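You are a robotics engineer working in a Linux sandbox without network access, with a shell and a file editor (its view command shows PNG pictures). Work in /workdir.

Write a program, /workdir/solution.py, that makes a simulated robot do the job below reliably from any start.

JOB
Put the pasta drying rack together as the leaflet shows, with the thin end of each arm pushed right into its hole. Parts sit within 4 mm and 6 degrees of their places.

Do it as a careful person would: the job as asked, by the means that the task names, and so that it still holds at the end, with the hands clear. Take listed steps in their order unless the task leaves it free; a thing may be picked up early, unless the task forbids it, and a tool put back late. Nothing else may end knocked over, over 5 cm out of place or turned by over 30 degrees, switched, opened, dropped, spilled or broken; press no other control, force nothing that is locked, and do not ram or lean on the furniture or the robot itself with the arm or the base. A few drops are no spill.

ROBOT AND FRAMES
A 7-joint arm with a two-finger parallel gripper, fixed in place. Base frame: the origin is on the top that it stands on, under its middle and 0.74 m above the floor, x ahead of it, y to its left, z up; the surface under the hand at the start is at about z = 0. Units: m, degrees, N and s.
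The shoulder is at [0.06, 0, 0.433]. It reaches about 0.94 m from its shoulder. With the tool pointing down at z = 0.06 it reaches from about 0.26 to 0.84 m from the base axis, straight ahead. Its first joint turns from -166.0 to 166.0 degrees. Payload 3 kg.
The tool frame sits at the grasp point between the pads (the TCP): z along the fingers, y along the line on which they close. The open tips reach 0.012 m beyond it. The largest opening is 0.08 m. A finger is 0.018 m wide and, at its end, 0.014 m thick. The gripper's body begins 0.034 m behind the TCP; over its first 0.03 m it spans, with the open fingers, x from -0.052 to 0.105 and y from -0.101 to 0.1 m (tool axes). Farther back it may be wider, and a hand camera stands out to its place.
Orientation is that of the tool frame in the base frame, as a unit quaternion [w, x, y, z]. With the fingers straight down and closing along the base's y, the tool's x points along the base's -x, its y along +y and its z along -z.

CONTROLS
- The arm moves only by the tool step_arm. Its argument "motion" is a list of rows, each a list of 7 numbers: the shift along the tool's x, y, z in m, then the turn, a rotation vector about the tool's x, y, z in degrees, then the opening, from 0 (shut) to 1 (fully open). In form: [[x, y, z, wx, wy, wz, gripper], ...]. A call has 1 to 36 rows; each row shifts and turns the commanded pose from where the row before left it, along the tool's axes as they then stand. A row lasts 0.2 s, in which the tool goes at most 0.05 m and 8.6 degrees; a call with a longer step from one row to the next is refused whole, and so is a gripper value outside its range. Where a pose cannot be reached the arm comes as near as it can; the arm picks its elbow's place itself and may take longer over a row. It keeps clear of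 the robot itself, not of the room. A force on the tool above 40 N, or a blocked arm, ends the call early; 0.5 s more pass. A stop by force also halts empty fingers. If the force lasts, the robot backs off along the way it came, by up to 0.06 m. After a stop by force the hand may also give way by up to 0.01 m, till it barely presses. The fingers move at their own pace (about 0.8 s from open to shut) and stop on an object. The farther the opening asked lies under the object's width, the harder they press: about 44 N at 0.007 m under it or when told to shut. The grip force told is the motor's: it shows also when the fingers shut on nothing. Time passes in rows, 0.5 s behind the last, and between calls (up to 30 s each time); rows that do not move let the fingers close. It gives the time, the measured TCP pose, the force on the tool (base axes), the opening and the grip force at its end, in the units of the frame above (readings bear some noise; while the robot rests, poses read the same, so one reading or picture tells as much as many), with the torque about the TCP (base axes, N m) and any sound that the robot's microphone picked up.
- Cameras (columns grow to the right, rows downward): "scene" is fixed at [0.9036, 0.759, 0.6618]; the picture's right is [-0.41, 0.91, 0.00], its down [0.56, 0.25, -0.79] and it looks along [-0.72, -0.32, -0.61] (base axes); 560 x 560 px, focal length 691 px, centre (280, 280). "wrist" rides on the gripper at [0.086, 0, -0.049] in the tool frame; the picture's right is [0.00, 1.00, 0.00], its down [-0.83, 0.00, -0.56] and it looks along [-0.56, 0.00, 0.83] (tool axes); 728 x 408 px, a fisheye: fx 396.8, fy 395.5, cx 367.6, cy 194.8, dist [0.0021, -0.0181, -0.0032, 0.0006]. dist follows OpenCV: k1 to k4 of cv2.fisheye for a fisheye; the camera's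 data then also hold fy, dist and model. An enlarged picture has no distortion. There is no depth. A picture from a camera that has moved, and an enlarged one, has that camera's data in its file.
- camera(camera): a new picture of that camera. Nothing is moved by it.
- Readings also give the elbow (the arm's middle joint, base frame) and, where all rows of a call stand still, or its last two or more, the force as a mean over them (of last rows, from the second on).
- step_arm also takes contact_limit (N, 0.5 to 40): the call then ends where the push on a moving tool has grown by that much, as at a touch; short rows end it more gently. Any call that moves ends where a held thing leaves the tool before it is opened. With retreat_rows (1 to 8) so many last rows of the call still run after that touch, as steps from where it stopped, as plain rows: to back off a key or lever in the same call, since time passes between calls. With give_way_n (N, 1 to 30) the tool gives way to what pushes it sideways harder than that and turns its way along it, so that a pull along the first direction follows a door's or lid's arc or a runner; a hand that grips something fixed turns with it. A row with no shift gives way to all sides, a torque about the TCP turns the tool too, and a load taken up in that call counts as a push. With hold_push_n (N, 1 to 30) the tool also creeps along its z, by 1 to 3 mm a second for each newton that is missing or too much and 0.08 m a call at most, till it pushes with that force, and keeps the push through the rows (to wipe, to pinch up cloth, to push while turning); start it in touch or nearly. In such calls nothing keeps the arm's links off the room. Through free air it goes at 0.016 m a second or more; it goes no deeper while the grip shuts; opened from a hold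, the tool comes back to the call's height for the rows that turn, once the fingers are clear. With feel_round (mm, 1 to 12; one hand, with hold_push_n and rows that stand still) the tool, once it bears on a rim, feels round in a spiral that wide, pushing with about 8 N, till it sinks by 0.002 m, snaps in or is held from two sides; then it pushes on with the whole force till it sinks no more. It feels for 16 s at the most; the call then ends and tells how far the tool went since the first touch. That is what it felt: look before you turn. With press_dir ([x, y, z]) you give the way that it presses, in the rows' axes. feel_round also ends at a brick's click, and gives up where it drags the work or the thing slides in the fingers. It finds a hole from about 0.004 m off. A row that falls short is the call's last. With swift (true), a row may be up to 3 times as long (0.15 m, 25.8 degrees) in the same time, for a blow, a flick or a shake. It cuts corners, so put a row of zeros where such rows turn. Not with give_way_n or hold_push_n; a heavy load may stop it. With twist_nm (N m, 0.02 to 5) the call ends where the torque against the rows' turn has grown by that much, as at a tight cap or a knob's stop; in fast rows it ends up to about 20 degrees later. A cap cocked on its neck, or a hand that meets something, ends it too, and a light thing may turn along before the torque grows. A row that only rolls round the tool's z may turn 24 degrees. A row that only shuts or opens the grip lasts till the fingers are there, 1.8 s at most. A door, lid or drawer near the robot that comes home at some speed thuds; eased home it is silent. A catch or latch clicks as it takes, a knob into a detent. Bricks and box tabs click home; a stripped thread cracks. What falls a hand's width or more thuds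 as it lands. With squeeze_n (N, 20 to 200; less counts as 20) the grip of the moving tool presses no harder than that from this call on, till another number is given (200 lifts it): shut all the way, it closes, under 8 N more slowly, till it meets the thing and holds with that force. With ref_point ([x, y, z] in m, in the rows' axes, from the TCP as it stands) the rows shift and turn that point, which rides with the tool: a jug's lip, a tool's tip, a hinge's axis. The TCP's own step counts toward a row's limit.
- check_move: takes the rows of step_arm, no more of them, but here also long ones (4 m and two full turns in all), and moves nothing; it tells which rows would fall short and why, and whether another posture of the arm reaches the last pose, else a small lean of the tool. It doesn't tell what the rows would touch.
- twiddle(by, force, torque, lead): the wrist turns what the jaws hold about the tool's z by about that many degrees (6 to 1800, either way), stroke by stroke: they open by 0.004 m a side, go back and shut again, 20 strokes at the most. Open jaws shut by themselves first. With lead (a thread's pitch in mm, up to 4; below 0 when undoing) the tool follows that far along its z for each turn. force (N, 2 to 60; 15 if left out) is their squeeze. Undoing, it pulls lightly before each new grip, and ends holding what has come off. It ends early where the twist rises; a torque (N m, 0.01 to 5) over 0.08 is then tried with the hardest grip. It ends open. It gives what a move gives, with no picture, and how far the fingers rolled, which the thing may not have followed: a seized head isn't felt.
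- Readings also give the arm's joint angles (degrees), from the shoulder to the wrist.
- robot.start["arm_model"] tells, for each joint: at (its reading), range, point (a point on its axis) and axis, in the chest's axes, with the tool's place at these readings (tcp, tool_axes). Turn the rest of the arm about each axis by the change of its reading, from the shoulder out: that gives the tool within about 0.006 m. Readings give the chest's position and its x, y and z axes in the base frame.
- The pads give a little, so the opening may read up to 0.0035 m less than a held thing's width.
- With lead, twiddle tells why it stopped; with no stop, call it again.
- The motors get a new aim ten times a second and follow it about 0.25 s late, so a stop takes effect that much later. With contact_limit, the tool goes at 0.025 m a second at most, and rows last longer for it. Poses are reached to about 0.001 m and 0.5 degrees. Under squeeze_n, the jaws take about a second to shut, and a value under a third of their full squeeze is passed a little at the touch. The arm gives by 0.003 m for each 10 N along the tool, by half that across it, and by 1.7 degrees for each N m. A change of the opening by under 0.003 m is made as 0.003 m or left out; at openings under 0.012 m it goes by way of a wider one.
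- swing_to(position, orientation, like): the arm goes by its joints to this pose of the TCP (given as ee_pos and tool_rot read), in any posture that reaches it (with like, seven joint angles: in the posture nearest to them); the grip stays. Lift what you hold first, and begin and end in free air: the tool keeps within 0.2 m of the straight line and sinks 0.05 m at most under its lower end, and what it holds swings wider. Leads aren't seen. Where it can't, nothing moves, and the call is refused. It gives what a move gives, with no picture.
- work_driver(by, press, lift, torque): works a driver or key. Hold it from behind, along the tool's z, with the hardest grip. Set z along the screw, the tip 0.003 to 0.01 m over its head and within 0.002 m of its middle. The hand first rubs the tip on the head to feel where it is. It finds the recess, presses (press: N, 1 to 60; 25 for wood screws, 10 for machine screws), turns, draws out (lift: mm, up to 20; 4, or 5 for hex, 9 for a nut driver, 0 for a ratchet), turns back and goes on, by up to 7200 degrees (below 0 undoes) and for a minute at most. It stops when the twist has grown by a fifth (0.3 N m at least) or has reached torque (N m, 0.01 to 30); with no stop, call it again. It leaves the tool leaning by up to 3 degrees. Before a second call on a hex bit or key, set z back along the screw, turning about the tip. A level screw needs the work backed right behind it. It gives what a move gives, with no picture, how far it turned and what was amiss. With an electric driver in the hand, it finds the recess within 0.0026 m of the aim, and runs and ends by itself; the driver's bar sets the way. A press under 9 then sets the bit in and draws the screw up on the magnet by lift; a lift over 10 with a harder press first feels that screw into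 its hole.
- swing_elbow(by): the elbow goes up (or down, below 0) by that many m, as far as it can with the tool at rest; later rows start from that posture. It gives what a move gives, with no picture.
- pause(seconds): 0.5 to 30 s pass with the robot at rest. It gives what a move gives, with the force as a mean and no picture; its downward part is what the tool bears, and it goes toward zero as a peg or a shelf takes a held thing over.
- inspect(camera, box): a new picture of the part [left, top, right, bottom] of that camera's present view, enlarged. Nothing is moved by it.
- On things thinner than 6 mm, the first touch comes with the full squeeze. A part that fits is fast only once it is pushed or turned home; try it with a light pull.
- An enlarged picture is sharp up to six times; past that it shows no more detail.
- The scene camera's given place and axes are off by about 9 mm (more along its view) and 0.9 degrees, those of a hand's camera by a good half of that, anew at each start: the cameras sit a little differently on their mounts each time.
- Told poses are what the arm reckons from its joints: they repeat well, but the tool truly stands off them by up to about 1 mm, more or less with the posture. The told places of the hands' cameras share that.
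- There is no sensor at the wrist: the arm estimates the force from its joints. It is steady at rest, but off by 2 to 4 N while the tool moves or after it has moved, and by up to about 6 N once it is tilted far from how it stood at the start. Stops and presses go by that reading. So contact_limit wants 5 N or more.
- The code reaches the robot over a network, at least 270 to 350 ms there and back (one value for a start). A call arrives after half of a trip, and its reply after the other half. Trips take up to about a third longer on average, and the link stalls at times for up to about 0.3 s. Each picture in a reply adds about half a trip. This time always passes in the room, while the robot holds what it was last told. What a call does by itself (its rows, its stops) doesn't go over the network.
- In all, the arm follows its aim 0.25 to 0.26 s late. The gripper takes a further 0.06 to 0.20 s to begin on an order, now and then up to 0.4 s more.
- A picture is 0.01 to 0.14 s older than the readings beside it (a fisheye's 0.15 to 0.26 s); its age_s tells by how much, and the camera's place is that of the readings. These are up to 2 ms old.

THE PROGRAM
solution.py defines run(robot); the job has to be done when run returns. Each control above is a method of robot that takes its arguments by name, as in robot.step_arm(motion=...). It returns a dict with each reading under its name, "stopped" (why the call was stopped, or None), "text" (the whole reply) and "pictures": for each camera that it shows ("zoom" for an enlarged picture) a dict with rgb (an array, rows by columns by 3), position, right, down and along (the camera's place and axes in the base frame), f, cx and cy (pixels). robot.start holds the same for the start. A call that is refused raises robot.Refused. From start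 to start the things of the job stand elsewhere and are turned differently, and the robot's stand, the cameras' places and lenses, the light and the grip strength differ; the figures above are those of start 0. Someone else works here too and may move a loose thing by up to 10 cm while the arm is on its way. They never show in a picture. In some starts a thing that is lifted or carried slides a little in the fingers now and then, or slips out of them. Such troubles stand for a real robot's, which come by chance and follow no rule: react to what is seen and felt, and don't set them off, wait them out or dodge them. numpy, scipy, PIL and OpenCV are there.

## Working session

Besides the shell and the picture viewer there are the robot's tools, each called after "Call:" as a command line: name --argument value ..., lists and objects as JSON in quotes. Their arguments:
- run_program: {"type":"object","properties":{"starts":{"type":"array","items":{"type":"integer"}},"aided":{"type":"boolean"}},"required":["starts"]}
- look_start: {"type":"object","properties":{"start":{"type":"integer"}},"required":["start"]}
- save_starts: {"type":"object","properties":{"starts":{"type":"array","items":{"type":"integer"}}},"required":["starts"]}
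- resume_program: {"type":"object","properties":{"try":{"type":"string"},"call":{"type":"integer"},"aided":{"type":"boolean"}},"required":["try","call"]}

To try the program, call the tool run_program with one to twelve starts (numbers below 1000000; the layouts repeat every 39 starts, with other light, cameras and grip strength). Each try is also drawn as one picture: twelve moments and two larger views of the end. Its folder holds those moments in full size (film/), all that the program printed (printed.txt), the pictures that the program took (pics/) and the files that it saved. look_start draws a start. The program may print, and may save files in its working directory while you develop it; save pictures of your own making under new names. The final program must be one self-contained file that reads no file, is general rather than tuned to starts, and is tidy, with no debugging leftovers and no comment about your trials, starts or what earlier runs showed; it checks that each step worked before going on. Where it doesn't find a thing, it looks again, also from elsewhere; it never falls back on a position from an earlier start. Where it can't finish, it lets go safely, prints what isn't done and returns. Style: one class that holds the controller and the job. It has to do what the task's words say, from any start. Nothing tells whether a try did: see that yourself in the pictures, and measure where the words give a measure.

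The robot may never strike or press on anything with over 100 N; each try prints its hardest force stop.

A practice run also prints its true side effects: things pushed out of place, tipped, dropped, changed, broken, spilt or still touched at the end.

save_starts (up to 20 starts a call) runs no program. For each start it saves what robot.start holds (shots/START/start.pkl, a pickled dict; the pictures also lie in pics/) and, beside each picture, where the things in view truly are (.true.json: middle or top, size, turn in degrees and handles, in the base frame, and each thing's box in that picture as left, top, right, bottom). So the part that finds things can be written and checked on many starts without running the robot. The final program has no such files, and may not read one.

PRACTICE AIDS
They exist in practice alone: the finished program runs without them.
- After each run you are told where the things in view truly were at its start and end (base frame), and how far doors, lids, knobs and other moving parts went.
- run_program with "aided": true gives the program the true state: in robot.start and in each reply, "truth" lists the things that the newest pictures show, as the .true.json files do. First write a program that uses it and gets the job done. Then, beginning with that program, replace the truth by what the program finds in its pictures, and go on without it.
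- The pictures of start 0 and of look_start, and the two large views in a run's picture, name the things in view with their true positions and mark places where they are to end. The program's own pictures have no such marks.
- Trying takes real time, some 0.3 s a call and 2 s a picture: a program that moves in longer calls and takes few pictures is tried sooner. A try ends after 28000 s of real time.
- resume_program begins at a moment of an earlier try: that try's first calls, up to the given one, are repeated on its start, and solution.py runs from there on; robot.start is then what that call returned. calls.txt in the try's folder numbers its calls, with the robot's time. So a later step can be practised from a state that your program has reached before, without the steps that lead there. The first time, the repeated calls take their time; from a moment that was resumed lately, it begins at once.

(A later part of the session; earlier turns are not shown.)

```bash
cd /workdir && sed -n 1,420p solution.py
```

```text
"""Puts the pasta drying rack together in the leaflet's order.

The post goes into the foot, the head onto the post, then come the four arms
that run square to the foot's sides and last the four diagonal ones.

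Poses are 4 x 4 matrices in the base frame unless they are named otherwise.
Lengths are in m, joint angles in radians and all other angles in degrees.
"""
import contextlib
import functools
import itertools

import cv2
import numpy as np
from scipy.sparse.csgraph import dijkstra
from scipy.spatial.distance import cdist
from scipy.spatial.transform import Rotation

X, Y, Z = np.eye(3)


def unit(v):
    return v / (np.linalg.norm(v, axis=-1, keepdims=True) + 1e-12)


def pose(rotation=np.eye(3), place=(0, 0, 0)):
    result = np.eye(4)
    result[:3, :3], result[:3, 3] = rotation, place
    return result


def shift(*place):
    return pose(place=np.hstack(place))


def turn(axis, degrees):
    return pose(cv2.Rodrigues(np.radians(degrees) * np.asarray(axis, float))[0])


def nudge(six):
    """The pose for a shift and a rotation vector in radians."""
    return pose(cv2.Rodrigues(np.asarray(six[3:], float))[0], six[:3])


def axes(place, x, z):
    """The pose at a place with that z axis, and its x axis as near to x as can be."""
    z = unit(z)
    y = unit(np.cross(z, x))
    return pose(np.column_stack([np.cross(y, z), y, z]), place)


def apply(frame, points):
    return np.asarray(points) @ frame[:3, :3].T + frame[:3, 3]


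def heading(v):
    return np.degrees(np.arctan2(v[1], v[0]))


def gap(a, b):
    """Distance and angle between two poses."""
    angle = Rotation.from_matrix(a[:3, :3].T @ b[:3, :3]).magnitude()
    return np.linalg.norm(a[:3, 3] - b[:3, 3]), np.degrees(angle)


def between(a, b, step, degrees):
    """Evenly spaced poses on the straight way from a to b, without a."""
    distance, angle = gap(a, b)
    count = int(max(1, np.ceil(distance / step - 1e-6), np.ceil(angle / degrees - 1e-6)))
    spin = Rotation.from_matrix(a[:3, :3].T @ b[:3, :3]).as_rotvec()
    return [pose(a[:3, :3] @ cv2.Rodrigues(spin * t)[0], a[:3, 3] + t * (b[:3, 3] - a[:3, 3]))
            for t in np.arange(1, count + 1) / count]


def ramp(value, none, full):
    return np.clip((value - none) / (full - none), 0, 1)


def prism(sides, *levels):
    """Corners of a convex body round z, from (distance of its faces, height) pairs."""
    a = 2 * np.pi * (np.arange(sides) + 0.5) / sides
    ring = np.column_stack([np.cos(a), np.sin(a), 0 * a]) / np.cos(np.pi / sides)
    return np.vstack([radius * ring + height * Z for radius, height in levels])


def block(half, radius, middle=(0, 0, 0)):
    """Corners of a box with rounded edges."""
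    signs = np.array(list(itertools.product((-1, 1), repeat=3)))
    ways = unit(np.array([w for w in itertools.product(range(3), repeat=3) if max(w) == 2], float))
    return (signs[:, None] * (np.array(half) - radius + radius * ways)).reshape(-1, 3) + middle


def rim(x, y, width, weights):
    """Four strips round a rectangle, for a pattern."""
    return [(strip, weights) for strip in ((-x, x, y, y + width), (-x, x, -y - width, -y),
                                           (x, x + width, -y, y), (-x - width, -x, -y, y))]


def balls(radius, first, last=None, count=1):
    """A row of spheres, as x, y, z, radius."""
    return [(*p, radius) for p in np.linspace(first, first if last is None else last, count)]


# The kit. The foot's and the head's frames lie in their undersides, the post's in
# its middle and an arm's in its thin tip; z runs along the post, and toward that tip.
KIT = {'foot': 1, 'post': 1, 'head': 1, 'arm': 8}
BOARD_HALF, BOARD_TOP = (0.33, 0.15), 0.012
TABLE_Y = -0.45, 0.26  # where across the board a part may come to lie
RAIL_TOP, RAILS_Y = 0.024, (-0.09, 0.0)
FOOT_HALF, FOOT_HEIGHT = 0.088, 0.034
POST_HALF, POST_REACH, TENON_HALF, TENON = 0.013, 0.114, 0.008, 0.024
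HEAD_HALF, HEAD_HEIGHT, HOLE_HEIGHT, HOLE_SLOPE = 0.029, 0.047, 0.0368, 2.0
ARM_RADIUS, ARM_LENGTH, PIN_RADIUS, PIN = 0.005, 0.1695, 0.004, 0.0172

# Each part as convex pieces, for finding its outline in a picture.
SHAPES = {
    'board': [block((*BOARD_HALF, BOARD_TOP / 2), 0.002, Z * BOARD_TOP / 2)],
    'foot': [block((FOOT_HALF, FOOT_HALF, FOOT_HEIGHT / 2), 0.003, Z * FOOT_HEIGHT / 2)],
    'post': [block((POST_HALF, POST_HALF, POST_REACH - TENON), 0.002),
             prism(4, (TENON_HALF - 0.0015, -POST_REACH), (TENON_HALF, 0.0015 - POST_REACH),
                   (TENON_HALF, POST_REACH - 0.0015), (TENON_HALF - 0.0015, POST_REACH))],
    'head': [prism(8, (HEAD_HALF - 0.0015, 0), (HEAD_HALF, 0.0015),
                   (HEAD_HALF, HEAD_HEIGHT - 0.0015), (HEAD_HALF - 0.0015, HEAD_HEIGHT))],
    'arm': [prism(24, (ARM_RADIUS - 0.001, -ARM_LENGTH), (ARM_RADIUS, 0.001 - ARM_LENGTH),
                  (ARM_RADIUS, -PIN)),
            prism(24, (PIN_RADIUS, -PIN), (PIN_RADIUS, -0.0012), (PIN_RADIUS - 0.0012, 0))],
}

# Flat faces within that outline whose rims show from near by.
FACES = {'head': [prism(8, (HEAD_HALF - 0.0015, HEAD_HEIGHT))]}

# Each part as boxes (frame, half sizes, padding) where it is in the way, and as spheres when held.
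BOXES = {
    'foot': [(shift(Z * FOOT_HEIGHT / 2), (FOOT_HALF, FOOT_HALF, FOOT_HEIGHT / 2), 0)],
    'post': [(np.eye(4), (POST_HALF, POST_HALF, POST_REACH), 0)],
    'head': [(shift(Z * HEAD_HEIGHT / 2) @ turn(Z, 45 * k), (HEAD_HALF, 0.012, HEAD_HEIGHT / 2), 0)
             for k in range(4)],
    'arm': [(shift(-Z * ARM_LENGTH / 2), (0, 0, ARM_LENGTH / 2 - 0.003), ARM_RADIUS)],
}
LOADS = {
    'post': balls(0.018, -0.1 * Z, 0.1 * Z, 11),
    'head': balls(0.034, 0.021 * Z, 0.026 * Z, 2),
    'arm': balls(0.006, -0.165 * Z, -0.005 * Z, 21),
    'hanging arm': [ball for angle in range(-100, 11, 10)
                    for ball in balls(0.014, 0 * Z, 0.154 * turn(Y, angle)[:3, 2], 7)],
}
# What stands behind the board, in its frame. The cloth's box holds till the cloth has been seen;
# from then on it counts as a heap, given as (distance in from its outline, height).
LEAFLET_BOX = shift(-0.27, 0.168, 0) @ turn(X, 56) @ shift(0, 0.16, -0.1), (0.3, 0.16, 0.1), 0
WALL_BOX = shift(0, 0.9, 0), (3, 0.5, 3), 0
CLOTH_BOXES = [(shift(0.15, 0.3, 0), (0.16, 0.1, 0.03), 0.02), (shift(0.15, 0.3, 0), (0.11, 0.04, 0.08), 0.035)]
HEAP = (0.02, 0.02), (0, 0.025), (0.015, 0.05), (0.04, 0.085)

# What each thing looks like from above: rectangles (x from, x to, y from, y to), each with
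# what speaks for and against it there, as weights of table, board, pale and dark wood.
PALE, DARK = np.eye(4)[2:]
PATTERNS = {
    'board': [((-0.33, 0.33, -0.15, 0.15), (-1, 1, 0, 0)), ((-0.29, 0.29, -0.13, 0.04), (PALE + DARK) / 2)]
    + rim(0.335, 0.155, 0.035, (0.1, -0.1, 0, 0)),
    'foot': [((-0.085, 0.085, -0.085, 0.085), DARK)] + rim(0.092, 0.092, 0.012, -DARK / 4),
    'post': [((-0.11, 0.11, -0.011, 0.011), PALE)] + rim(0.118, 0.018, 0.012, -PALE / 3),
    'head': [((-0.022, 0.022, -0.022, 0.022), DARK)] + rim(0.035, 0.035, 0.01, -DARK / 4),
    'arm': [((-0.082, 0.082, -0.003, 0.003), PALE)] + rim(0.087, 0.007, 0.005, -PALE / 4),
}
# The height at which each pattern is sought, the size of the cells and the angles to try.
SEARCHES = {'board': (0.012, 0.008, range(0, 360, 3)), 'foot': (0.046, 0.004, range(0, 90, 2)),
            'post': (0.03, 0.003, range(0, 180, 3)), 'head': (0.045, 0.003, range(0, 90, 30)),
            'arm': (0.025, 0.002, range(0, 180, 2))}
# How far a part that was seen lying may be off, along and about its own axes.
SPREADS = {'board': (0.01, 0.01, 0.0002, 0.02, 0.02, 2), 'foot': (0.01, 0.01, 0.0002, 0.02, 0.02, 3),
           'head': (0.006, 0.006, 0.0003, 0.1, 0.1, 6), 'post': (0.00005, 0.005, 0.005, 3, 0.02, 0.02),
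           'arm': (0.00005, 0.005, 0.005, 3, 0.02, 0), 'aslant': (0.004, 0.005, 0.005, 3, 2, 0),
           'in hole': (0.001, 0.001, 0.001, 2, 2, 0)}

# The robot as spheres: the links by the joint that carries them, measured from the
# shoulder with the arm straight up, and the hand in the tool frame.
UPRIGHT = np.radians([0, 0, 0, 0, 0, 180, 0])
LINKS = {
    2: balls(0.065, (0, 0, 0.12), (0, 0, 0.22), 3) + balls(0.06, (0.08, 0.055, 0.316)),
    3: balls(0.06, (0.08, -0.055, 0.316), (0.08, 0, 0.316), 2)
    + balls(0.06, (0.05, -0.03, 0.37), (0, 0, 0.43), 2),
    4: balls(0.058, (0, 0, 0.47), (0, 0.03, 0.53), 3) + balls(0.036, (0, 0.075, 0.56), (0, 0.092, 0.65), 4)
    + balls(0.053, (0, 0.08, 0.7), (0, 0.03, 0.7), 3),
    5: balls(0.053, (0, -0.005, 0.7), (0.088, 0, 0.7), 4) + balls(0.048, (0.088, 0, 0.738), (0.088, 0, 0.67), 3),
}
HAND = (balls(0.046, (0, 0, -0.155), (0, 0, -0.135), 2)
        + balls(0.028, (-0.018, -0.066, -0.133), (0.018, -0.066, -0.133), 2)
        + balls(0.014, (0, 0.06, -0.125), (0, 0.1, -0.12), 3)
        + balls(0.027, (0, -0.078, -0.092), (0, 0.078, -0.092), 6)
        + balls(0.025, (0, -0.08, -0.068), (0, 0.08, -0.068), 7)
        + balls(0.013, (-0.007, -0.089, -0.049), (-0.007, 0.089, -0.049), 12)
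        + balls(0.013, (0.007, -0.089, -0.049), (0.007, 0.089, -0.049), 12)
        + balls(0.021, (-0.04, 0, -0.061), (-0.04, 0, -0.076), 2)
        + balls(0.013, (0.04, 0, -0.092), (0.075, 0, -0.078), 3) + balls(0.022, (0.097, 0, -0.067)))
FINGER = ([(x, y, z, 0.0045) for x in (-0.005, 0.005) for y in (0.004, 0.01) for z in (0.0075, 0, -0.007)]
          + [(x, y, 0.011, 0.001) for x in (-0.008, 0.008) for y in (0.001, 0.013)]
          + balls(0.0105, (0, 0.012, -0.017), (0, 0.016, -0.029), 2))
FINGER_BOXES = [(0.007, 0.002, (0.0095, 0.007, 0.01)), (0.014, -0.022, (0.0105, 0.013, 0.016))]
# The plate that the robot stands on, and the camera mast on its corner.
STAND_BOX = shift(-0.03, 0.04, 0.05), (0.185, 0.2, 0.05), 0
MAST_BOX = shift(-0.165, 0.17, 0.5), (0, 0, 0.5), 0.06
# The first six joints of postures with the hand down and ahead, from which others are sought.
STANCES = [(0, 20, 0, 115, 0, 50), (30, 30, -30, 115, 20, 40), (-30, 30, 30, 115, -20, 40),
           (60, 40, -55, 115, 50, 30), (-60, 40, 55, 115, -50, 30),
           (45, 25, -10, 160, 60, 0), (-45, 25, 10, 160, -60, 0)]
FULL_OPENING = 0.08
SIGHT = 30  # from the tool's z to the middle of the view that the fingers leave free
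MOUNT_SPREAD = (0.006, 0.006, 0.009, 0.6, 0.6, 0.6)

# For each part the opening with which it is approached and its width between the pads.
OPENINGS = {'post': 0.044, 'head': FULL_OPENING, 'arm': 0.022, 'hanging arm': 0.022}
WIDTHS = {'post': 2 * POST_HALF, 'head': 2 * HEAD_HALF, 'arm': 2 * ARM_RADIUS, 'hanging arm': 2 * PIN_RADIUS}
LENGTHS = {'post': 2 * POST_REACH, 'head': 2 * HEAD_HALF, 'arm': ARM_LENGTH}
ROLLS = (0, 10, -10, 25, -25, 45, -45)  # of the hand about an arm that it puts in
ENTRY_SLOPE = 4.0  # a little steeper than the hole, which tips up as the post gives
SAG = 500  # degrees that a free arm hangs for each m that it stands out
SEATED = 0.0015  # the widest gap between the head and the shoulder of an arm that is right in
STRAIGHT = {4: 1.1, 8: 1.7}  # how far an arm may point aside in its play, once so many are in
HEAD_SEEN = 0.8  # how well the head's outline has to lie on edges
# A place and the eight round it, from which a fit is tried.
GRID = np.array([(x, y, 0) for x, y in itertools.product((0, 1, -1), repeat=2)])
# Where a tenon is tried, one after another, round the place where its socket seems to be.
POKES = 0.0025 * np.array([(0, 0), (1, 0), (-1, 0), (0, 1), (0, -1), (2, 0), (-2, 0),
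                           (1, 1), (-1, -1), (1, -1), (-1, 1)])
WARMTH_WEIGHT = 800  # how much a change of hue counts as an edge on the pale table
RELAY_COST = 20  # of laying an arm elsewhere before it can go in
# Where the camera looks, one after another, for the parts: x and y on the board, the
# distance, and the way that the hand faces with the leeway in that.
OUTLOOKS = [(0, -0.01, 0.46, 90, 0), (-0.17, -0.04, 0.33, 0, 0), (0.17, -0.04, 0.33, 0, 0),
            (0, -0.2, 0.4, 90, 180), (-0.3, -0.2, 0.35, 90, 180), (0.3, -0.2, 0.35, 90, 180),
            (0.35, 0.05, 0.35, 90, 180), (-0.35, 0.05, 0.35, 90, 180), (0, 0.08, 0.4, 90, 180)]


def middle_of(kind, place):
    return apply(place, BOXES[kind][0][0][:3, 3])


def shallow(pitch):
    """How far short of an arm's axis the tool stays so that the fingertips just clear what it lies on."""
    return 0.012 + (0.009 * np.sin(np.radians(abs(pitch))) - 0.0043) / np.cos(np.radians(pitch))


def swivel(degrees):
    """How an arm moves, in its own frame, as it turns aside in its hole."""
    return shift(-Z * PIN / 2) @ turn(X, degrees) @ shift(Z * PIN / 2)


class RackBuilder:
    """Drives the robot through the job."""

    def __init__(self, robot):
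        self.robot = robot
        self.setbacks = RuntimeError, robot.Refused
        self.random = np.random.default_rng(0)
        # The robot
        self.held = None  # kind, and pose in the tool frame
        self.read(robot.start)
        self.aim = self.tool.copy()  # the pose last commanded
        self.opening = FULL_OPENING
        self.model_arm(robot.start)
        self.lens = robot.start['pictures']['wrist']
        self.wrist = np.linalg.inv(self.tool) @ self.camera_pose(self.lens)
        self.mount = np.eye(4)  # how the wrist camera truly sits against its given place
        # The table
        self.stale = True  # whether all has to be looked at anew
        self.board = self.bare = self.off_cloth = None
        self.parts = {}  # the poses of the foot, the post and the head
        self.loose_arms = []
        # The rack
        self.fixed = set()  # which of the post and the head are on
        self.filled = set()  # the holes that hold an arm
        self.seating = {}  # for each of them, how far its arm stands out and points aside
        self.reviewed = 0  # how many arms were in when the rack was last found right
        self.next_hole = None
        # What has been tried
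        self.source = self.way_out = None  # where the held part lay, and the tool's pose above that
        self.not_seen, self.failed_grips = [], []
        self.misfits = self.shoves = self.straightened = 0

    # ---- The arm's kinematics ----

    def model_arm(self, start):
        model, chest = start['arm_model'], np.array(start['chest position'])
        self.reference, self.limits = np.radians(model['at']), np.radians(model['range'])
        self.pivots, self.hinges = np.array(model['point']) + chest, unit(np.array(model['axis']))
        self.twists = np.zeros((7, 4, 4))
        for twist, pivot, hinge in zip(self.twists, self.pivots, self.hinges):
            twist[:3, :3], twist[:3, 3] = np.cross(np.eye(3), hinge), np.cross(pivot, hinge)
        self.flange = axes(np.array(model['tcp']) + chest, *np.array(model['tool_axes'])[[0, 2]])
        upright = self.links(UPRIGHT[None])[0]
        self.link_balls = {
            joint: np.c_[apply(np.linalg.inv(upright[joint]), np.array(row)[:, :3] + self.pivots[1]),
                         np.array(row)[:, 3]]
            for joint, row in LINKS.items()}

    def links(self, postures):
        """How each link is moved from the reference posture."""
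        angle = (postures - self.reference)[..., None, None]
        moves = np.eye(4) + np.sin(angle) * self.twists + (1 - np.cos(angle)) * (self.twists @ self.twists)
        for joint in range(1, 7):
            moves[:, joint] = moves[:, joint - 1] @ moves[:, joint]
        return moves

    def forward(self, postures):
        """The tool's poses and Jacobians."""
        moves = self.links(postures)
        tools = moves[:, 6] @ self.flange
        hinges = (moves[..., :3, :3] @ self.hinges[..., None])[..., 0]
        pivots = (moves[..., :3, :3] @ self.pivots[..., None])[..., 0] + moves[..., :3, 3]
        columns = np.concatenate([np.cross(hinges, tools[:, None, :3, 3] - pivots), hinges], 2)
        return tools, columns.transpose(0, 2, 1)

    def solve(self, targets, postures, rounds, spare):
        """Moves postures to the targets by the least joint motion, as the robot does."""
        low, high = self.limits[:, 0] + spare, self.limits[:, 1] - spare
        for _ in range(rounds):
            tools, jacobian = self.forward(postures)
            spin = Rotation.from_matrix(targets[:, :3, :3] @ tools[:, :3, :3].transpose(0, 2, 1))
            error = np.c_[targets[:, :3, 3] - tools[:, :3, 3], spin.as_rotvec()]
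            normal = jacobian @ jacobian.transpose(0, 2, 1) + 1e-4 * np.eye(6)
            step = (jacobian.transpose(0, 2, 1) @ np.linalg.solve(normal, error[..., None]))[..., 0]
            step /= np.maximum(1, np.abs(step).max(1, keepdims=True) / 0.4)
            postures = np.clip(postures + step, low, high)
        return postures, np.linalg.norm(error * [1, 1, 1, 0.1, 0.1, 0.1], axis=1) < 5e-4

    # ---- What is in the way ----

    @staticmethod
    def boxes(things, margin=0):
        """The boxes, as (frame, half sizes, padding), of things given as (kind, pose)."""
        return [(place @ frame, half, padding + margin)
                for kind, place in things for frame, half, padding in BOXES[kind]]

    def things(self):
        """The parts whose places are known, as (kind, pose)."""
        arms = self.loose_arms + [self.seat(hole) for hole in self.filled]
        return list(self.parts.items()) + [('arm', arm) for arm in arms]

    def home(self, kind):
        """Where the post or the head belongs."""
        height = POST_REACH - TENON if kind == 'post' else 2 * (POST_REACH - TENON)
        return self.parts['foot'] @ shift(Z * (FOOT_HEIGHT + height))

    def seat(self, hole, slope=HOLE_SLOPE, out=0):
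        """Where the arm of that hole belongs. The even holes lie square to the foot's sides."""
        mouth = self.parts['head'] @ turn(Z, 45 * hole) @ shift(HEAD_HALF, 0, HOLE_HEIGHT)
        return mouth @ turn(Y, -90 - slope) @ shift((PIN - out) * Z)

    def rails(self):
        """The boxes of the notched strips on which the arms are laid out."""
        return [(self.board @ shift(side * 0.2125, y, 0.0195), (0.086, 0.006, 0.0075), 0)
                for side in (-1, 1) for y in RAILS_Y]

    def obstacles(self):
        boxes = [(shift(0, 0, -0.5), (3, 3, 0.5), -0.001), STAND_BOX, MAST_BOX]
        if self.board is not None:
            near = [(np.eye(4), (*BOARD_HALF, BOARD_TOP), -0.001), LEAFLET_BOX, WALL_BOX]
            near += CLOTH_BOXES if self.off_cloth is None else []
            boxes += [(self.board @ frame, half, padding) for frame, half, padding in near] + self.rails()
        return boxes + self.boxes(self.things())

    def clearance(self, postures, opening=None, loaded=True, boxes=None):
        """The least room round the robot and its load; the upper links count as a little thicker."""
        finger = np.array(FINGER) + [0, (self.opening if opening is None else opening) / 2, 0, 0]
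        hand = np.vstack([np.array(HAND) + [0, 0, 0, 0.003], finger, finger * [1, -1, 1, 1]])
        if self.held and loaded:
            load = np.array(LOADS[self.held[0]])
            hand = np.vstack([hand, np.c_[apply(self.held[1], load[:, :3]), load[:, 3]]])
        rows = {joint: row + [0, 0, 0, 0.01] for joint, row in self.link_balls.items()}
        rows[6] = np.c_[apply(self.flange, hand[:, :3]), hand[:, 3]]
        moves = self.links(postures)
        centres = np.concatenate([moves[:, joint, :3, :3] @ row[:, :3].T + moves[:, joint, :3, 3:]
                                  for joint, row in rows.items()], 2).astype(np.float32)
        radii = np.concatenate([row[:, 3] for row in rows.values()]).astype(np.float32)
        if boxes is not None:
            return self.room(centres, radii, boxes)
        far_end = len(rows[2]) + len(rows[3])
        trunk = centres[:, :, far_end:] - self.pivots[1][:, None]
        trunk[:, 2] = np.maximum(trunk[:, 2] - 0.1, 0)
        return np.min([(np.linalg.norm(trunk, axis=1) - 0.13 - radii[far_end:]).min(1),
                       self.room(centres, radii, self.obstacles()), self.room_over_cloth(centres, radii)], axis=0)

    def room_over_cloth(self, centres, radii):
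        """Like room. The heap's first level is firm; to brush the soft rest counts as a very tight way."""
        if self.off_cloth is None:
            return np.full(len(centres), np.inf)
        x, y, z = apply(np.linalg.inv(self.board).astype(np.float32), centres.transpose(0, 2, 1)).transpose(2, 0, 1)
        off = self.off_cloth[tuple(np.clip(np.array([y, x]) / 0.01 + 50.5, 0, 100).astype(int))]
        firm, *soft = ((np.hypot(np.maximum(off + inset, 0), np.maximum(z - height, 0)) - radii).min(1)
                       for inset, height in HEAP)
        return np.minimum(firm, np.maximum(np.min(soft, axis=0), 0.0016))

    @staticmethod
    def room(centres, radii, boxes):
        """For each of several sets of spheres (centres as columns), the least distance to the boxes."""
        room = np.full(len(centres), np.inf)
        for frame, half, padding in boxes:
            back = np.linalg.inv(frame).astype(np.float32)
            out = np.abs(back[:3, :3] @ centres + back[:3, 3:]) - np.float32(half)[:, None]
            distance = np.sqrt((np.maximum(out, 0) ** 2).sum(1)) + np.minimum(out.max(1), 0)
            room = np.minimum(room, (distance - radii).min(1) - padding)
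        return room

    # ---- Planning ----

    def seeds(self, tool):
        """Postures to start from, with the elbow and the wrist to either side."""
        bearing = heading(tool[:3, 3] - 0.2 * tool[:3, 2])
        roll = (bearing + 180 - heading(np.cross(tool[:3, 1], -Z)) + 225) % 360 - 225
        guesses = [(bearing + first, *middle, last) for first, *middle in STANCES
                   for last in (roll, roll + 360 * (1 if roll < -45 else -1)) if -290 < last < 200]
        return np.clip(np.radians(guesses), *self.limits.T)

    @staticmethod
    def unfolded(postures):
        """Whether the wrist stays out of the postures in which it is bent farthest."""
        return (postures[:, 5] < 2.3) & ((postures[:, 5] > -0.15) | (postures[:, 6] > 0.3))

    def choose(self, strokes, costs, opening=None, least=0.001, loaded=1, more_seeds=()):
        """Ranks ways to run one of several strokes (equally long lists of tool poses).
```

Call:
run_program --starts '[234,235,236,237,238,239,240,241,242,243,244,245]'

```text
start 234: the program ran to its end; ended at 721 s after 275 calls; force stops 0; side effects: none; picture: runs/063_start234/film.png
truly, at the start (base frame, m): rack foot middle [0.246, 0.516, 0.029], turned -130.0 degrees; rack post middle [0.003, 0.489, 0.025], turned 136.0 degrees; rack head middle [0.133, 0.633, 0.036], turned -167.0 degrees; rack arm middle [0.13, 0.406, 0.029], turned -43.0 degrees; rack arm middle [0.1, 0.373, 0.029], turned -43.0 degrees; rack arm middle [0.069, 0.34, 0.029], turned -43.0 degrees; rack arm middle [0.038, 0.307, 0.029], turned -43.0 degrees; rack arm middle [0.328, 0.618, 0.029], turned -43.0 degrees; rack arm middle [0.359, 0.651, 0.029], turned -43.0 degrees; rack arm middle [0.389, 0.684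, 0.029], turned -43.0 degrees; rack arm middle [0.42, 0.717, 0.029], turned -43.0 degrees; drying rack leaflet middle [-0.161, 0.589, 0.133], turned 45.0 degrees; drying rack board middle [0.196, 0.542, 0.014], turned 47.0 degrees
truly, at the end (base frame, m): rack foot middle [0.246, 0.516, 0.029], turned -130.0 degrees; rack post middle [0.246, 0.516, 0.136], turned 140.0 degrees; rack head middle [0.247, 0.516, 0.25], turned 140.0 degrees; rack arm middle [0.183, 0.442, 0.262], turned -131.0 degrees; rack arm middle [0.24, 0.613, 0.262], turned 94.0 degrees; rack arm middle [0.149, 0.509, 0.262], turned -176.0 degrees; rack arm middle [0.256, 0.418, 0.262], turned -84.0 degrees; rack arm middle [0.172, 0.58, 0.262], turned 140.0 degrees; rack arm middle [0.321, 0.452, 0.262], turned -41.0 degrees; rack arm middle [0.31, 0.59, 0.262], turned 50.0 degrees; rack arm middle [0.344, 0.523, 0.262], turned 5.0 degrees
The rack is put together.

start 235: the program ran to its end; ended at 706 s after 286 calls; force stops 0; side effects: none; picture: runs/063_start235/film.png
truly, at the start (base frame, m): rack foot middle [0.533, 0.25, 0.029], turned -3.0 degrees; rack post middle [0.37, 0.412, 0.025], turned 84.0 degrees; rack head middle [0.654, 0.428, 0.036], turned -80.0 degrees; rack arm middle [0.389, 0.261, 0.029], turned -93.0 degrees; rack arm middle [0.344, 0.263, 0.029], turned -93.0 degrees; rack arm middle [0.299, 0.265, 0.029], turned -93.0 degrees; rack arm middle [0.254, 0.267, 0.029], turned -93.0 degrees; rack arm middle [0.678, 0.248, 0.029], turned -93.0 degrees; rack arm middle [0.723, 0.246, 0.029], turned -93.0 degrees; rack arm middle [0.768, 0.244, 0.029], turned -93.0 degrees; rack arm middle [0.813, 0.242, 0.029], turned -93.0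 degrees; drying rack board middle [0.535, 0.3, 0.014], turned -3.0 degrees; drying rack leaflet middle [0.245, 0.58, 0.133], turned -1.0 degrees
truly, at the end (base frame, m): rack foot middle [0.533, 0.25, 0.029], turned -3.0 degrees; rack post middle [0.533, 0.25, 0.136], turned 87.0 degrees; rack head middle [0.532, 0.25, 0.25], turned -93.0 degrees; rack arm middle [0.538, 0.347, 0.262], turned 87.0 degrees; rack arm middle [0.46, 0.184, 0.264], turned -138.0 degrees; rack arm middle [0.466, 0.321, 0.262], turned 133.0 degrees; rack arm middle [0.605, 0.315, 0.262], turned 42.0 degrees; rack arm middle [0.63, 0.244, 0.262], turned -3.0 degrees; rack arm middle [0.435, 0.254, 0.262], turned 177.0 degrees; rack arm middle [0.528, 0.152, 0.262], turned -93.0 degrees; rack arm middle [0.599, 0.178, 0.262], turned -47.0 degrees
The rack is put together.

start 236: the program ran to its end; ended at 666 s after 265 calls; force stops 0; side effects: none; picture: runs/063_start236/film.png
truly, at the start (base frame, m): rack foot middle [0.566, 0.203, 0.029], turned -1.0 degrees; rack post middle [0.4, 0.362, 0.025], turned 87.0 degrees; rack head middle [0.72, 0.366, 0.036], turned 145.0 degrees; rack arm middle [0.422, 0.211, 0.029], turned -91.0 degrees; rack arm middle [0.377, 0.212, 0.029], turned -91.0 degrees; rack arm middle [0.332, 0.213, 0.029], turned -91.0 degrees; rack arm middle [0.287, 0.214, 0.029], turned -91.0 degrees; rack arm middle [0.712, 0.205, 0.029], turned -91.0 degrees; rack arm middle [0.757, 0.204, 0.029], turned -91.0 degrees; rack arm middle [0.802, 0.203, 0.029], turned -91.0 degrees; rack arm middle [0.847, 0.202, 0.029], turned -91.0 degrees
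truly, at the end (base frame, m): rack foot middle [0.566, 0.203, 0.029], turned -1.0 degrees; rack post middle [0.567, 0.203, 0.136], turned 89.0 degrees; rack head middle [0.567, 0.203, 0.25], turned 179.0 degrees; rack arm middle [0.564, 0.105, 0.262], turned -92.0 degrees; rack arm middle [0.499, 0.274, 0.262], turned 134.0 degrees; rack arm middle [0.497, 0.134, 0.262], turned -135.0 degrees; rack arm middle [0.637, 0.272, 0.262], turned 45.0 degrees; rack arm middle [0.469, 0.207, 0.262], turned 178.0 degrees; rack arm middle [0.665, 0.202, 0.262], turned -1.0 degrees; rack arm middle [0.567, 0.301, 0.262], turned 90.0 degrees; rack arm middle [0.635, 0.132, 0.262], turned -46.0 degrees
The rack is put together.

start 237: the program ran to its end; ended at 683 s after 273 calls; force stops 0; side effects: none; picture: runs/063_start237/film.png
truly, at the start (base frame, m): rack foot middle [0.61, 0.153, 0.029], turned -2.0 degrees; rack post middle [0.445, 0.314, 0.025], turned 81.0 degrees; rack head middle [0.644, 0.322, 0.036], turned -141.0 degrees; rack arm middle [0.465, 0.163, 0.029], turned -92.0 degrees; rack arm middle [0.42, 0.165, 0.029], turned -92.0 degrees; rack arm middle [0.375, 0.167, 0.029], turned -92.0 degrees; rack arm middle [0.331, 0.168, 0.029], turned -92.0 degrees; rack arm middle [0.755, 0.153, 0.029], turned -92.0 degrees; rack arm middle [0.8, 0.151, 0.029], turned -92.0 degrees; rack arm middle [0.845, 0.15, 0.029], turned -92.0 degrees; rack arm middle [0.89, 0.148, 0.029], turned -92.0 degrees; drying rack leaflet middle [0.3, 0.48, 0.133], turned 0.0 degrees; drying rack board middle [0.611, 0.203, 0.014], turned -2.0 degrees; green t-shirt middle [0.691, 0.483, 0.032], its own corners (two of the hem, then the upper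 outer ends) [[0.696, 0.404, 0.001], [0.687, 0.476, 0.001], [0.789, 0.532, 0.001], [0.614, 0.428, 0.001]], the middle of its top edge [0.713, 0.567, 0.005], 21% lying open
truly, at the end (base frame, m): rack foot middle [0.61, 0.153, 0.029], turned -2.0 degrees; rack post middle [0.61, 0.153, 0.136], turned 88.0 degrees; rack head middle [0.61, 0.153, 0.25], turned 178.0 degrees; rack arm middle [0.612, 0.251, 0.262], turned 89.0 degrees; rack arm middle [0.538, 0.086, 0.262], turned -137.0 degrees; rack arm middle [0.543, 0.224, 0.262], turned 133.0 degrees; rack arm middle [0.681, 0.22, 0.262], turned 44.0 degrees; rack arm middle [0.512, 0.157, 0.262], turned 177.0 degrees; rack arm middle [0.708, 0.15, 0.262], turned -1.0 degrees; rack arm middle [0.606, 0.055, 0.262], turned -93.0 degrees; rack arm middle [0.677, 0.082, 0.262], turned -47.0 degrees
The rack is put together.

start 238: the program ran to its end; ended at 707 s after 302 calls; force stops 0; side effects: none; picture: runs/063_start238/film.png
truly, at the start (base frame, m): rack foot middle [0.263, 0.481, 0.029], turned 164.0 degrees; rack post middle [0.419, 0.663, 0.025], turned 1.0 degrees; rack head middle [0.436, 0.417, 0.036], turned 79.0 degrees; rack arm middle [0.268, 0.64, 0.029], turned 179.0 degrees; rack arm middle [0.269, 0.685, 0.029], turned 179.0 degrees; rack arm middle [0.27, 0.73, 0.029], turned 179.0 degrees; rack arm middle [0.27, 0.775, 0.029], turned 179.0 degrees; rack arm middle [0.264, 0.35, 0.029], turned 179.0 degrees; rack arm middle [0.264, 0.305, 0.029], turned 179.0 degrees; rack arm middle [0.263, 0.26, 0.029], turned 179.0 degrees; rack arm middle [0.262, 0.215, 0.029], turned 179.0 degrees; green t-shirt middle [0.583, 0.36, 0.032], its own corners (two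 of the hem, then the upper outer ends) [[0.504, 0.355, 0.001], [0.576, 0.364, 0.001], [0.632, 0.261, 0.001], [0.528, 0.436, 0.001]], the middle of its top edge [0.667, 0.337, 0.005], 21% lying open; red tea towel middle [0.41, -0.023, 0.02], its own corners [[0.519, 0.053, 0.001], [0.466, -0.046, 0.001], [0.463, -0.058, 0.013], [0.323, 0.015, 0.006]], 22% lying open; drying rack board middle [0.311, 0.495, 0.014], turned -91.0 degrees
truly, at the end (base frame, m): rack foot middle [0.263, 0.481, 0.029], turned 164.0 degrees; rack post middle [0.263, 0.481, 0.136], turned 164.0 degrees; rack head middle [0.263, 0.48, 0.25], turned 74.0 degrees; rack arm middle [0.357, 0.454, 0.262], turned -16.0 degrees; rack arm middle [0.238, 0.385, 0.262], turned -104.0 degrees; rack arm middle [0.169, 0.507, 0.262], turned 164.0 degrees; rack arm middle [0.291, 0.574, 0.262], turned 73.0 degrees; rack arm middle [0.177, 0.434, 0.262], turned -152.0 degrees; rack arm middle [0.348, 0.528, 0.262], turned 29.0 degrees; rack arm middle [0.216, 0.566, 0.262], turned 118.0 degrees; rack arm middle [0.311, 0.395, 0.262], turned -61.0 degrees
The head isn't where it was.
The head isn't where it was.
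The rack is put together.

start 239: the program ran to its end; ended at 952 s after 385 calls; force stops 0; side effects: none; picture: runs/063_start239/film.png
truly, at the start (base frame, m): rack foot middle [0.471, 0.195, 0.029], turned 4.0 degrees; rack post middle [0.291, 0.338, 0.025], turned 90.0 degrees; rack head middle [0.563, 0.379, 0.036], turned -47.0 degrees; rack arm middle [0.326, 0.19, 0.029], turned -86.0 degrees; rack arm middle [0.281, 0.187, 0.029], turned -86.0 degrees; rack arm middle [0.236, 0.184, 0.029], turned -86.0 degrees; rack arm middle [0.191, 0.181, 0.029], turned -86.0 degrees; rack arm middle [0.616, 0.209, 0.029], turned -86.0 degrees; rack arm middle [0.66, 0.212, 0.029], turned -86.0 degrees; rack arm middle [0.705, 0.215, 0.029], turned -86.0 degrees; rack arm middle [0.75, 0.218, 0.029], turned -86.0 degrees; drying rack board middle [0.467, 0.245, 0.014], turned 4.0 degrees; green t-shirt middle [0.591, 0.533, 0.032], its own corners (two of the hem, then the upper outer ends) [[0.596, 0.454, 0.001], [0.587, 0.526, 0.001], [0.689, 0.582, 0.001], [0.514, 0.478, 0.001]], the middle of its top edge [0.613, 0.617, 0.005], 21% lying open
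truly, at the end (base frame, m): rack foot middle [0.471, 0.195, 0.029], turned 4.0 degrees; rack post middle [0.471, 0.195, 0.136], turned -176.0 degrees; rack head middle [0.471, 0.195, 0.25], turned -87.0 degrees; rack arm middle [0.536, 0.268, 0.262], turned 48.0 degrees; rack arm middle [0.398, 0.26, 0.262], turned 138.0 degrees; rack arm middle [0.406, 0.122, 0.262], turned -131.0 degrees; rack arm middle [0.544, 0.13, 0.262], turned -42.0 degrees; rack arm middle [0.373, 0.188, 0.262], turned -176.0 degrees; rack arm middle [0.477, 0.097, 0.262], turned -86.0 degrees; rack arm middle [0.568, 0.2, 0.262], turned 3.0 degrees; rack arm middle [0.464, 0.293, 0.262], turned 94.0 degrees
The post slipped out of the fingers.
The post slipped out of the fingers.
The rack is put together.

start 240: the program ran to its end; ended at 891 s after 383 calls; force stops 1, the hardest at 49 N; side effects: none; picture: runs/063_start240/film.png
truly, at the start (base frame, m): rack foot middle [0.247, 0.519, 0.029], turned 45.0 degrees; rack post middle [0.017, 0.509, 0.025], turned 129.0 degrees; rack head middle [0.168, 0.67, 0.036], turned -156.0 degrees; rack arm middle [0.141, 0.421, 0.029], turned -45.0 degrees; rack arm middle [0.109, 0.389, 0.029], turned -45.0 degrees; rack arm middle [0.077, 0.357, 0.029], turned -45.0 degrees; rack arm middle [0.045, 0.325, 0.029], turned -45.0 degrees; rack arm middle [0.347, 0.625, 0.029], turned -45.0 degrees; rack arm middle [0.379, 0.656, 0.029], turned -45.0 degrees; rack arm middle [0.411, 0.688, 0.029], turned -45.0 degrees; rack arm middle [0.443, 0.72, 0.029], turned -45.0 degrees; drying rack board middle [0.212, 0.554, 0.014], turned 45.0 degrees
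truly, at the end (base frame, m): rack foot middle [0.247, 0.519, 0.029], turned 45.0 degrees; rack post middle [0.247, 0.519, 0.136], turned 135.0 degrees; rack head middle [0.247, 0.519, 0.25], turned -136.0 degrees; rack arm middle [0.179, 0.589, 0.262], turned 134.0 degrees; rack arm middle [0.15, 0.52, 0.262], turned 179.0 degrees; rack arm middle [0.248, 0.617, 0.262], turned 90.0 degrees; rack arm middle [0.246, 0.421, 0.262], turned -91.0 degrees; rack arm middle [0.177, 0.451, 0.262], turned -135.0 degrees; rack arm middle [0.317, 0.588, 0.262], turned 44.0 degrees; rack arm middle [0.315, 0.449, 0.262], turned -46.0 degrees; rack arm middle [0.345, 0.518, 0.262], turned 0.0 degrees
The post didn't go into the foot.
The rack is put together.

start 241: the program ran to its end; ended at 686 s after 291 calls; force stops 0; side effects: none; picture: runs/063_start241/film.png
truly, at the start (base frame, m): rack foot middle [0.199, -0.514, 0.029], turned -86.0 degrees; rack post middle [0.364, -0.333, 0.025], turned -3.0 degrees; rack head middle [0.385, -0.503, 0.036], turned -84.0 degrees; rack arm middle [0.214, -0.359, 0.029], turned -180.0 degrees; rack arm middle [0.214, -0.314, 0.029], turned -180.0 degrees; rack arm middle [0.213, -0.269, 0.029], turned -180.0 degrees; rack arm middle [0.213, -0.224, 0.029], turned -180.0 degrees; rack arm middle [0.215, -0.649, 0.029], turned -180.0 degrees; rack arm middle [0.216, -0.694, 0.029], turned -180.0 degrees; rack arm middle [0.216, -0.739, 0.029], turned -180.0 degrees; rack arm middle [0.216, -0.784, 0.029], turned -180.0 degrees; drying rack leaflet middle [0.53, -0.3, 0.133], turned -90.0 degrees; drying rack board middle [0.26, -0.503, 0.014], turned -90.0 degrees
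truly, at the end (base frame, m): rack foot middle [0.199, -0.514, 0.029], turned -86.0 degrees; rack post middle [0.199, -0.514, 0.136], turned 4.0 degrees; rack head middle [0.198, -0.514, 0.25], turned -86.0 degrees; rack arm middle [0.272, -0.578, 0.262], turned -42.0 degrees; rack arm middle [0.264, -0.441, 0.262], turned 48.0 degrees; rack arm middle [0.123, -0.451, 0.262], turned 141.0 degrees; rack arm middle [0.135, -0.588, 0.262], turned -130.0 degrees; rack arm middle [0.206, -0.611, 0.262], turned -86.0 degrees; rack arm middle [0.296, -0.506, 0.262], turned 4.0 degrees; rack arm middle [0.193, -0.416, 0.262], turned 93.0 degrees; rack arm middle [0.101, -0.522, 0.262], turned -175.0 degrees
The rack is put together.

start 242: the program ran to its end; ended at 822 s after 312 calls; force stops 0; side effects: none; picture: runs/063_start242/film.png
truly, at the start (base frame, m): rack foot middle [0.54, 0.096, 0.029], turned 3.0 degrees; rack post middle [0.361, 0.241, 0.025], turned 87.0 degrees; rack head middle [0.561, 0.261, 0.036], turned -81.0 degrees; rack arm middle [0.396, 0.092, 0.029], turned -87.0 degrees; rack arm middle [0.351, 0.09, 0.029], turned -87.0 degrees; rack arm middle [0.306, 0.087, 0.029], turned -87.0 degrees; rack arm middle [0.261, 0.084, 0.029], turned -87.0 degrees; rack arm middle [0.685, 0.109, 0.029], turned -87.0 degrees; rack arm middle [0.73, 0.112, 0.029], turned -87.0 degrees; rack arm middle [0.775, 0.115, 0.029], turned -87.0 degrees; rack arm middle [0.82, 0.117, 0.029], turned -87.0 degrees; drying rack board middle [0.537, 0.146, 0.014], turned 3.0 degrees
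truly, at the end (base frame, m): rack foot middle [0.54, 0.096, 0.029], turned 3.0 degrees; rack post middle [0.54, 0.096, 0.136], turned 93.0 degrees; rack head middle [0.54, 0.096, 0.25], turned -177.0 degrees; rack arm middle [0.536, 0.193, 0.262], turned 92.0 degrees; rack arm middle [0.547, -0.002, 0.262], turned -86.0 degrees; rack arm middle [0.604, 0.169, 0.262], turned 49.0 degrees; rack arm middle [0.468, 0.162, 0.262], turned 137.0 degrees; rack arm middle [0.475, 0.023, 0.262], turned -132.0 degrees; rack arm middle [0.442, 0.09, 0.262], turned -177.0 degrees; rack arm middle [0.637, 0.101, 0.262], turned 3.0 degrees; rack arm middle [0.614, 0.031, 0.262], turned -41.0 degrees
The rack is put together.

start 243: the program ran to its end; ended at 732 s after 286 calls; force stops 0; side effects: none; picture: runs/063_start243/film.png
truly, at the start (base frame, m): rack foot middle [0.561, -0.217, 0.029], turned -45.0 degrees; rack post middle [0.55, 0.013, 0.025], turned 44.0 degrees; rack head middle [0.767, -0.214, 0.036], turned -48.0 degrees; rack arm middle [0.462, -0.112, 0.029], turned -135.0 degrees; rack arm middle [0.43, -0.08, 0.029], turned -135.0 degrees; rack arm middle [0.398, -0.048, 0.029], turned -135.0 degrees; rack arm middle [0.366, -0.017, 0.029], turned -135.0 degrees; rack arm middle [0.668, -0.316, 0.029], turned -135.0 degrees; rack arm middle [0.7, -0.348, 0.029], turned -135.0 degrees; rack arm middle [0.732, -0.379, 0.029], turned -135.0 degrees; rack arm middle [0.764, -0.411, 0.029], turned -135.0 degrees; drying rack board middle [0.597, -0.181, 0.014], turned -45.0 degrees
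truly, at the end (base frame, m): rack foot middle [0.561, -0.217, 0.029], turned -45.0 degrees; rack post middle [0.561, -0.217, 0.136], turned 45.0 degrees; rack head middle [0.561, -0.217, 0.25], turned -45.0 degrees; rack arm middle [0.492, -0.147, 0.262], turned 135.0 degrees; rack arm middle [0.464, -0.217, 0.262], turned -179.0 degrees; rack arm middle [0.659, -0.217, 0.262], turned -1.0 degrees; rack arm middle [0.562, -0.314, 0.262], turned -89.0 degrees; rack arm middle [0.63, -0.286, 0.262], turned -45.0 degrees; rack arm middle [0.493, -0.286, 0.262], turned -134.0 degrees; rack arm middle [0.631, -0.148, 0.262], turned 45.0 degrees; rack arm middle [0.56, -0.119, 0.262], turned 91.0 degrees
The rack is put together.

start 244: the program ran to its end; ended at 761 s after 296 calls; force stops 0; side effects: none; picture: runs/063_start244/film.png
truly, at the start (base frame, m): rack foot middle [0.594, 0.086, 0.029], turned -25.0 degrees; rack post middle [0.424, 0.247, 0.025], turned 89.0 degrees; rack head middle [0.705, 0.254, 0.036], turned 5.0 degrees; rack arm middle [0.455, 0.099, 0.029], turned -88.0 degrees; rack arm middle [0.41, 0.097, 0.029], turned -88.0 degrees; rack arm middle [0.365, 0.095, 0.029], turned -88.0 degrees; rack arm middle [0.32, 0.093, 0.029], turned -88.0 degrees; rack arm middle [0.745, 0.11, 0.029], turned -88.0 degrees; rack arm middle [0.79, 0.112, 0.029], turned -88.0 degrees; rack arm middle [0.835, 0.113, 0.029], turned -88.0 degrees; rack arm middle [0.88, 0.115, 0.029], turned -88.0 degrees; drying rack leaflet middle [0.31, 0.432, 0.133], turned 0.0 degrees; green t-shirt middle [0.691, 0.433, 0.032], its own corners (two of the hem, then the upper outer ends) [[0.696, 0.354, 0.001], [0.687, 0.426, 0.001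], [0.789, 0.482, 0.001], [0.614, 0.378, 0.001]], the middle of its top edge [0.713, 0.517, 0.005], 21% lying open; drying rack board middle [0.598, 0.149, 0.014], turned 2.0 degrees
truly, at the end (base frame, m): rack foot middle [0.595, 0.086, 0.029], turned -25.0 degrees; rack post middle [0.595, 0.086, 0.136], turned 65.0 degrees; rack head middle [0.595, 0.086, 0.25], turned -25.0 degrees; rack arm middle [0.561, 0.178, 0.262], turned 110.0 degrees; rack arm middle [0.629, -0.005, 0.262], turned -70.0 degrees; rack arm middle [0.506, 0.125, 0.262], turned 156.0 degrees; rack arm middle [0.503, 0.052, 0.262], turned -160.0 degrees; rack arm middle [0.683, 0.044, 0.262], turned -26.0 degrees; rack arm middle [0.637, 0.175, 0.262], turned 65.0 degrees; rack arm middle [0.555, -0.003, 0.262], turned -114.0 degrees; rack arm middle [0.687, 0.12, 0.262], turned 20.0 degrees
The rack is put together.

start 245: the program ran to its end; ended at 766 s after 317 calls; force stops 0; side effects: none; picture: runs/063_start245/film.png
truly, at the start (base frame, m): rack foot middle [0.565, 0.221, 0.029], turned -139.0 degrees; rack post middle [0.795, 0.215, 0.025], turned -55.0 degrees; rack head middle [0.642, 0.05, 0.036], turned -60.0 degrees; rack arm middle [0.677, 0.312, 0.029], turned 131.0 degrees; rack arm middle [0.711, 0.341, 0.029], turned 131.0 degrees; rack arm middle [0.746, 0.37, 0.029], turned 131.0 degrees; rack arm middle [0.78, 0.4, 0.029], turned 131.0 degrees; rack arm middle [0.458, 0.122, 0.029], turned 131.0 degrees; rack arm middle [0.424, 0.093, 0.029], turned 131.0 degrees; rack arm middle [0.39, 0.063, 0.029], turned 131.0 degrees; rack arm middle [0.355, 0.034, 0.029], turned 131.0 degrees; drying rack board middle [0.597, 0.183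, 0.014], turned -139.0 degrees
truly, at the end (base frame, m): rack foot middle [0.565, 0.221, 0.029], turned -139.0 degrees; rack post middle [0.565, 0.221, 0.136], turned 131.0 degrees; rack head middle [0.565, 0.221, 0.25], turned -49.0 degrees; rack arm middle [0.629, 0.148, 0.262], turned -49.0 degrees; rack arm middle [0.64, 0.284, 0.262], turned 40.0 degrees; rack arm middle [0.468, 0.229, 0.262], turned 176.0 degrees; rack arm middle [0.663, 0.214, 0.262], turned -4.0 degrees; rack arm middle [0.491, 0.157, 0.262], turned -139.0 degrees; rack arm middle [0.503, 0.297, 0.262], turned 129.0 degrees; rack arm middle [0.573, 0.318, 0.262], turned 85.0 degrees; rack arm middle [0.558, 0.124, 0.262], turned -94.0 degrees
The rack is put together.
```

```bash
cd /workdir && ls runs/063_start235 runs/063_start240 && cat > /tmp/ends.py <<'E'
import numpy as np
D={
234:((.246,.516,-130),[(.183,.442,.262,-131),(.24,.613,.262,94),(.149,.509,.262,-176),(.256,.418,.262,-84),(.172,.58,.262,140),(.321,.452,.262,-41),(.31,.59,.262,50),(.344,.523,.262,5)]),
235:((.533,.25,-3),[(.538,.347,.262,87),(.46,.184,.264,-138),(.466,.321,.262,133),(.605,.315,.262,42),(.63,.244,.262,-3),(.435,.254,.262,177),(.528,.152,.262,-93),(.599,.178,.262,-47)]),
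236:((.566,.203,-1),[(.564,.105,.262,-92),(.499,.274,.262,134),(.497,.134,.262,-135),(.637,.272,.262,45),(.469,.207,.262,178),(.665,.202,.262,-1),(.567,.301,.262,90),(.635,.132,.262,-46)]),
237:((.61,.153,-2),[(.612,.251,.262,89),(.538,.086,.262,-137),(.543,.224,.262,133),(.681,.22,.262,44),(.512,.157,.262,177),(.708,.15,.262,-1),(.606,.055,.262,-93),(.677,.082,.262,-47)]),
238:((.263,.481,164),[(.357,.454,.262,-16),(.238,.385,.262,-104),(.169,.507,.262,164),(.291,.574,.262,73),(.177,.434,.262,-152),(.348,.528,.262,29),(.216,.566,.262,118),(.311,.395,.262,-61)]),
239:((.471,.195,4),[(.536,.268,.262,48),(.398,.26,.262,138),(.406,.122,.262,-131),(.544,.13,.262,-42),(.373,.188,.262,-176),(.477,.097,.262,-86),(.568,.2,.262,3),(.464,.293,.262,94)]),
240:((.247,.519,45),[(.179,.589,.262,134),(.15,.52,.262,179),(.248,.617,.262,90),(.246,.421,.262,-91),(.177,.451,.262,-135),(.317,.588,.262,44),(.315,.449,.262,-46),(.345,.518,.262,0)]),
241:((.199,-.514,-86),[(.272,-.578,.262,-42),(.264,-.441,.262,48),(.123,-.451,.262,141),(.135,-.588,.262,-130),(.206,-.611,.262,-86),(.296,-.506,.262,4),(.193,-.416,.262,93),(.101,-.522,.262,-175)]),
242:((.54,.096,3),[(.536,.193,.262,92),(.547,-.002,.262,-86),(.604,.169,.262,49),(.468,.162,.262,137),(.475,.023,.262,-132),(.442,.09,.262,-177),(.637,.101,.262,3),(.614,.031,.262,-41)]),
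243:((.561,-.217,-45),[(.492,-.147,.262,135),(.464,-.217,.262,-179),(.659,-.217,.262,-1),(.562,-.314,.262,-89),(.63,-.286,.262,-45),(.493,-.286,.262,-134),(.631,-.148,.262,45),(.56,-.119,.262,91)]),
244:((.595,.086,-25),[(.561,.178,.262,110),(.629,-.005,.262,-70),(.506,.125,.262,156),(.503,.052,.262,-160),(.683,.044,.262,-26),(.637,.175,.262,65),(.555,-.003,.262,-114),(.687,.12,.262,20)]),
245:((.565,.221,-139),[(.629,.148,.262,-49),(.64,.284,.262,40),(.468,.229,.262,176),(.663,.214,.262,-4),(.491,.157,.262,-139),(.503,.297,.262,129),(.573,.318,.262,85),(.558,.124,.262,-94)]),
}
for s,(f,arms) in D.items():
    a=np.array(arms); d=a[:,:2]-f[:2]; r=np.hypot(*d.T)
    k=np.round((a[:,3]-f[2])/45); ang=np.radians(f[2]+45*k)
    ideal=np.c_[0.0975*np.cos(ang),0.0975*np.sin(ang)]
    err=np.linalg.norm(np.c_[d-ideal,a[:,2]-0.262],axis=1)
    print(s,'holes',len(set(k%8)),'r %.1f..%.1f'%(r.min()*1e3,r.max()*1e3),'max off %.1f mm'%(err.max()*1e3),'max ang',np.abs(a[:,3]-f[2]-45*k).max())
E
python /tmp/ends.py; grep -n -i -E "stop|force" runs/063_start240/calls.txt | head -20; sed -n 1,60p runs/063_start240/calls.txt | cut -c1-170
```

```text
runs/063_start235:
calls.txt
film
film.png
pics
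printed.txt
solution.py

runs/063_start240:
calls.txt
film
film.png
pics
printed.txt
solution.py
234 holes 8 r 97.2..98.6 max off 2.5 mm max ang 1.0
235 holes 8 r 97.0..98.4 max off 2.3 mm max ang 1.0
236 holes 8 r 97.1..99.0 max off 2.3 mm max ang 1.0
237 holes 8 r 97.6..98.4 max off 1.5 mm max ang 1.0
238 holes 8 r 97.1..99.2 max off 2.9 mm max ang 2.0
239 holes 8 r 97.1..98.2 max off 1.8 mm max ang 1.0
240 holes 8 r 97.0..98.3 max off 1.4 mm max ang 1.0
241 holes 8 r 97.1..98.7 max off 2.6 mm max ang 2.0
242 holes 8 r 97.1..98.5 max off 2.0 mm max ang 1.0
243 holes 8 r 96.9..98.3 max off 1.1 mm max ang 1.0
244 holes 8 r 97.1..98.4 max off 2.3 mm max ang 1.0
245 holes 8 r 97.1..98.2 max off 3.1 mm max ang 2.0
1 0.2 s camera
2 4.3 s step_arm
3 6.3 s swing_to
4 7.6 s pause
5 7.9 s camera
6 10.6 s swing_to
7 11.9 s pause
8 12.2 s camera
9 16.5 s swing_to
10 17.8 s pause
11 18.1 s camera
12 29.3 s step_arm
13 32.0 s swing_to
14 33.3 s pause
15 33.6 s camera
16 36.0 s step_arm
17 40.8 s step_arm
18 42.4 s step_arm
19 44.2 s step_arm
20 46.1 s swing_to
21 47.4 s pause
22 47.7 s camera
23 50.0 s swing_to
24 53.2 s swing_to
25 54.5 s pause
26 54.9 s inspect
27 58.2 s step_arm
28 59.7 s step_arm
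29 61.1 s step_arm
30 62.7 s step_arm
31 64.5 s step_arm
32 65.7 s step_arm
33 66.8 s step_arm
34 68.7 s step_arm
35 70.0 s step_arm
36 71.2 s step_arm
37 73.0 s step_arm
38 74.2 s step_arm
39 75.5 s step_arm
40 77.0 s step_arm
41 78.3 s step_arm
42 79.5 s step_arm
43 81.3 s step_arm
44 82.5 s step_arm
45 83.7 s step_arm
46 85.7 s step_arm
47 86.9 s step_arm
48 88.1 s step_arm
49 90.0 s step_arm
50 91.2 s step_arm
51 92.4 s step_arm
52 94.2 s step_arm
53 95.5 s step_arm
54 96.7 s step_arm
55 98.6 s step_arm
56 99.8 s step_arm
57 101.0 s step_arm
58 102.9 s step_arm
59 104.1 s step_arm
60 105.3 s step_arm
```

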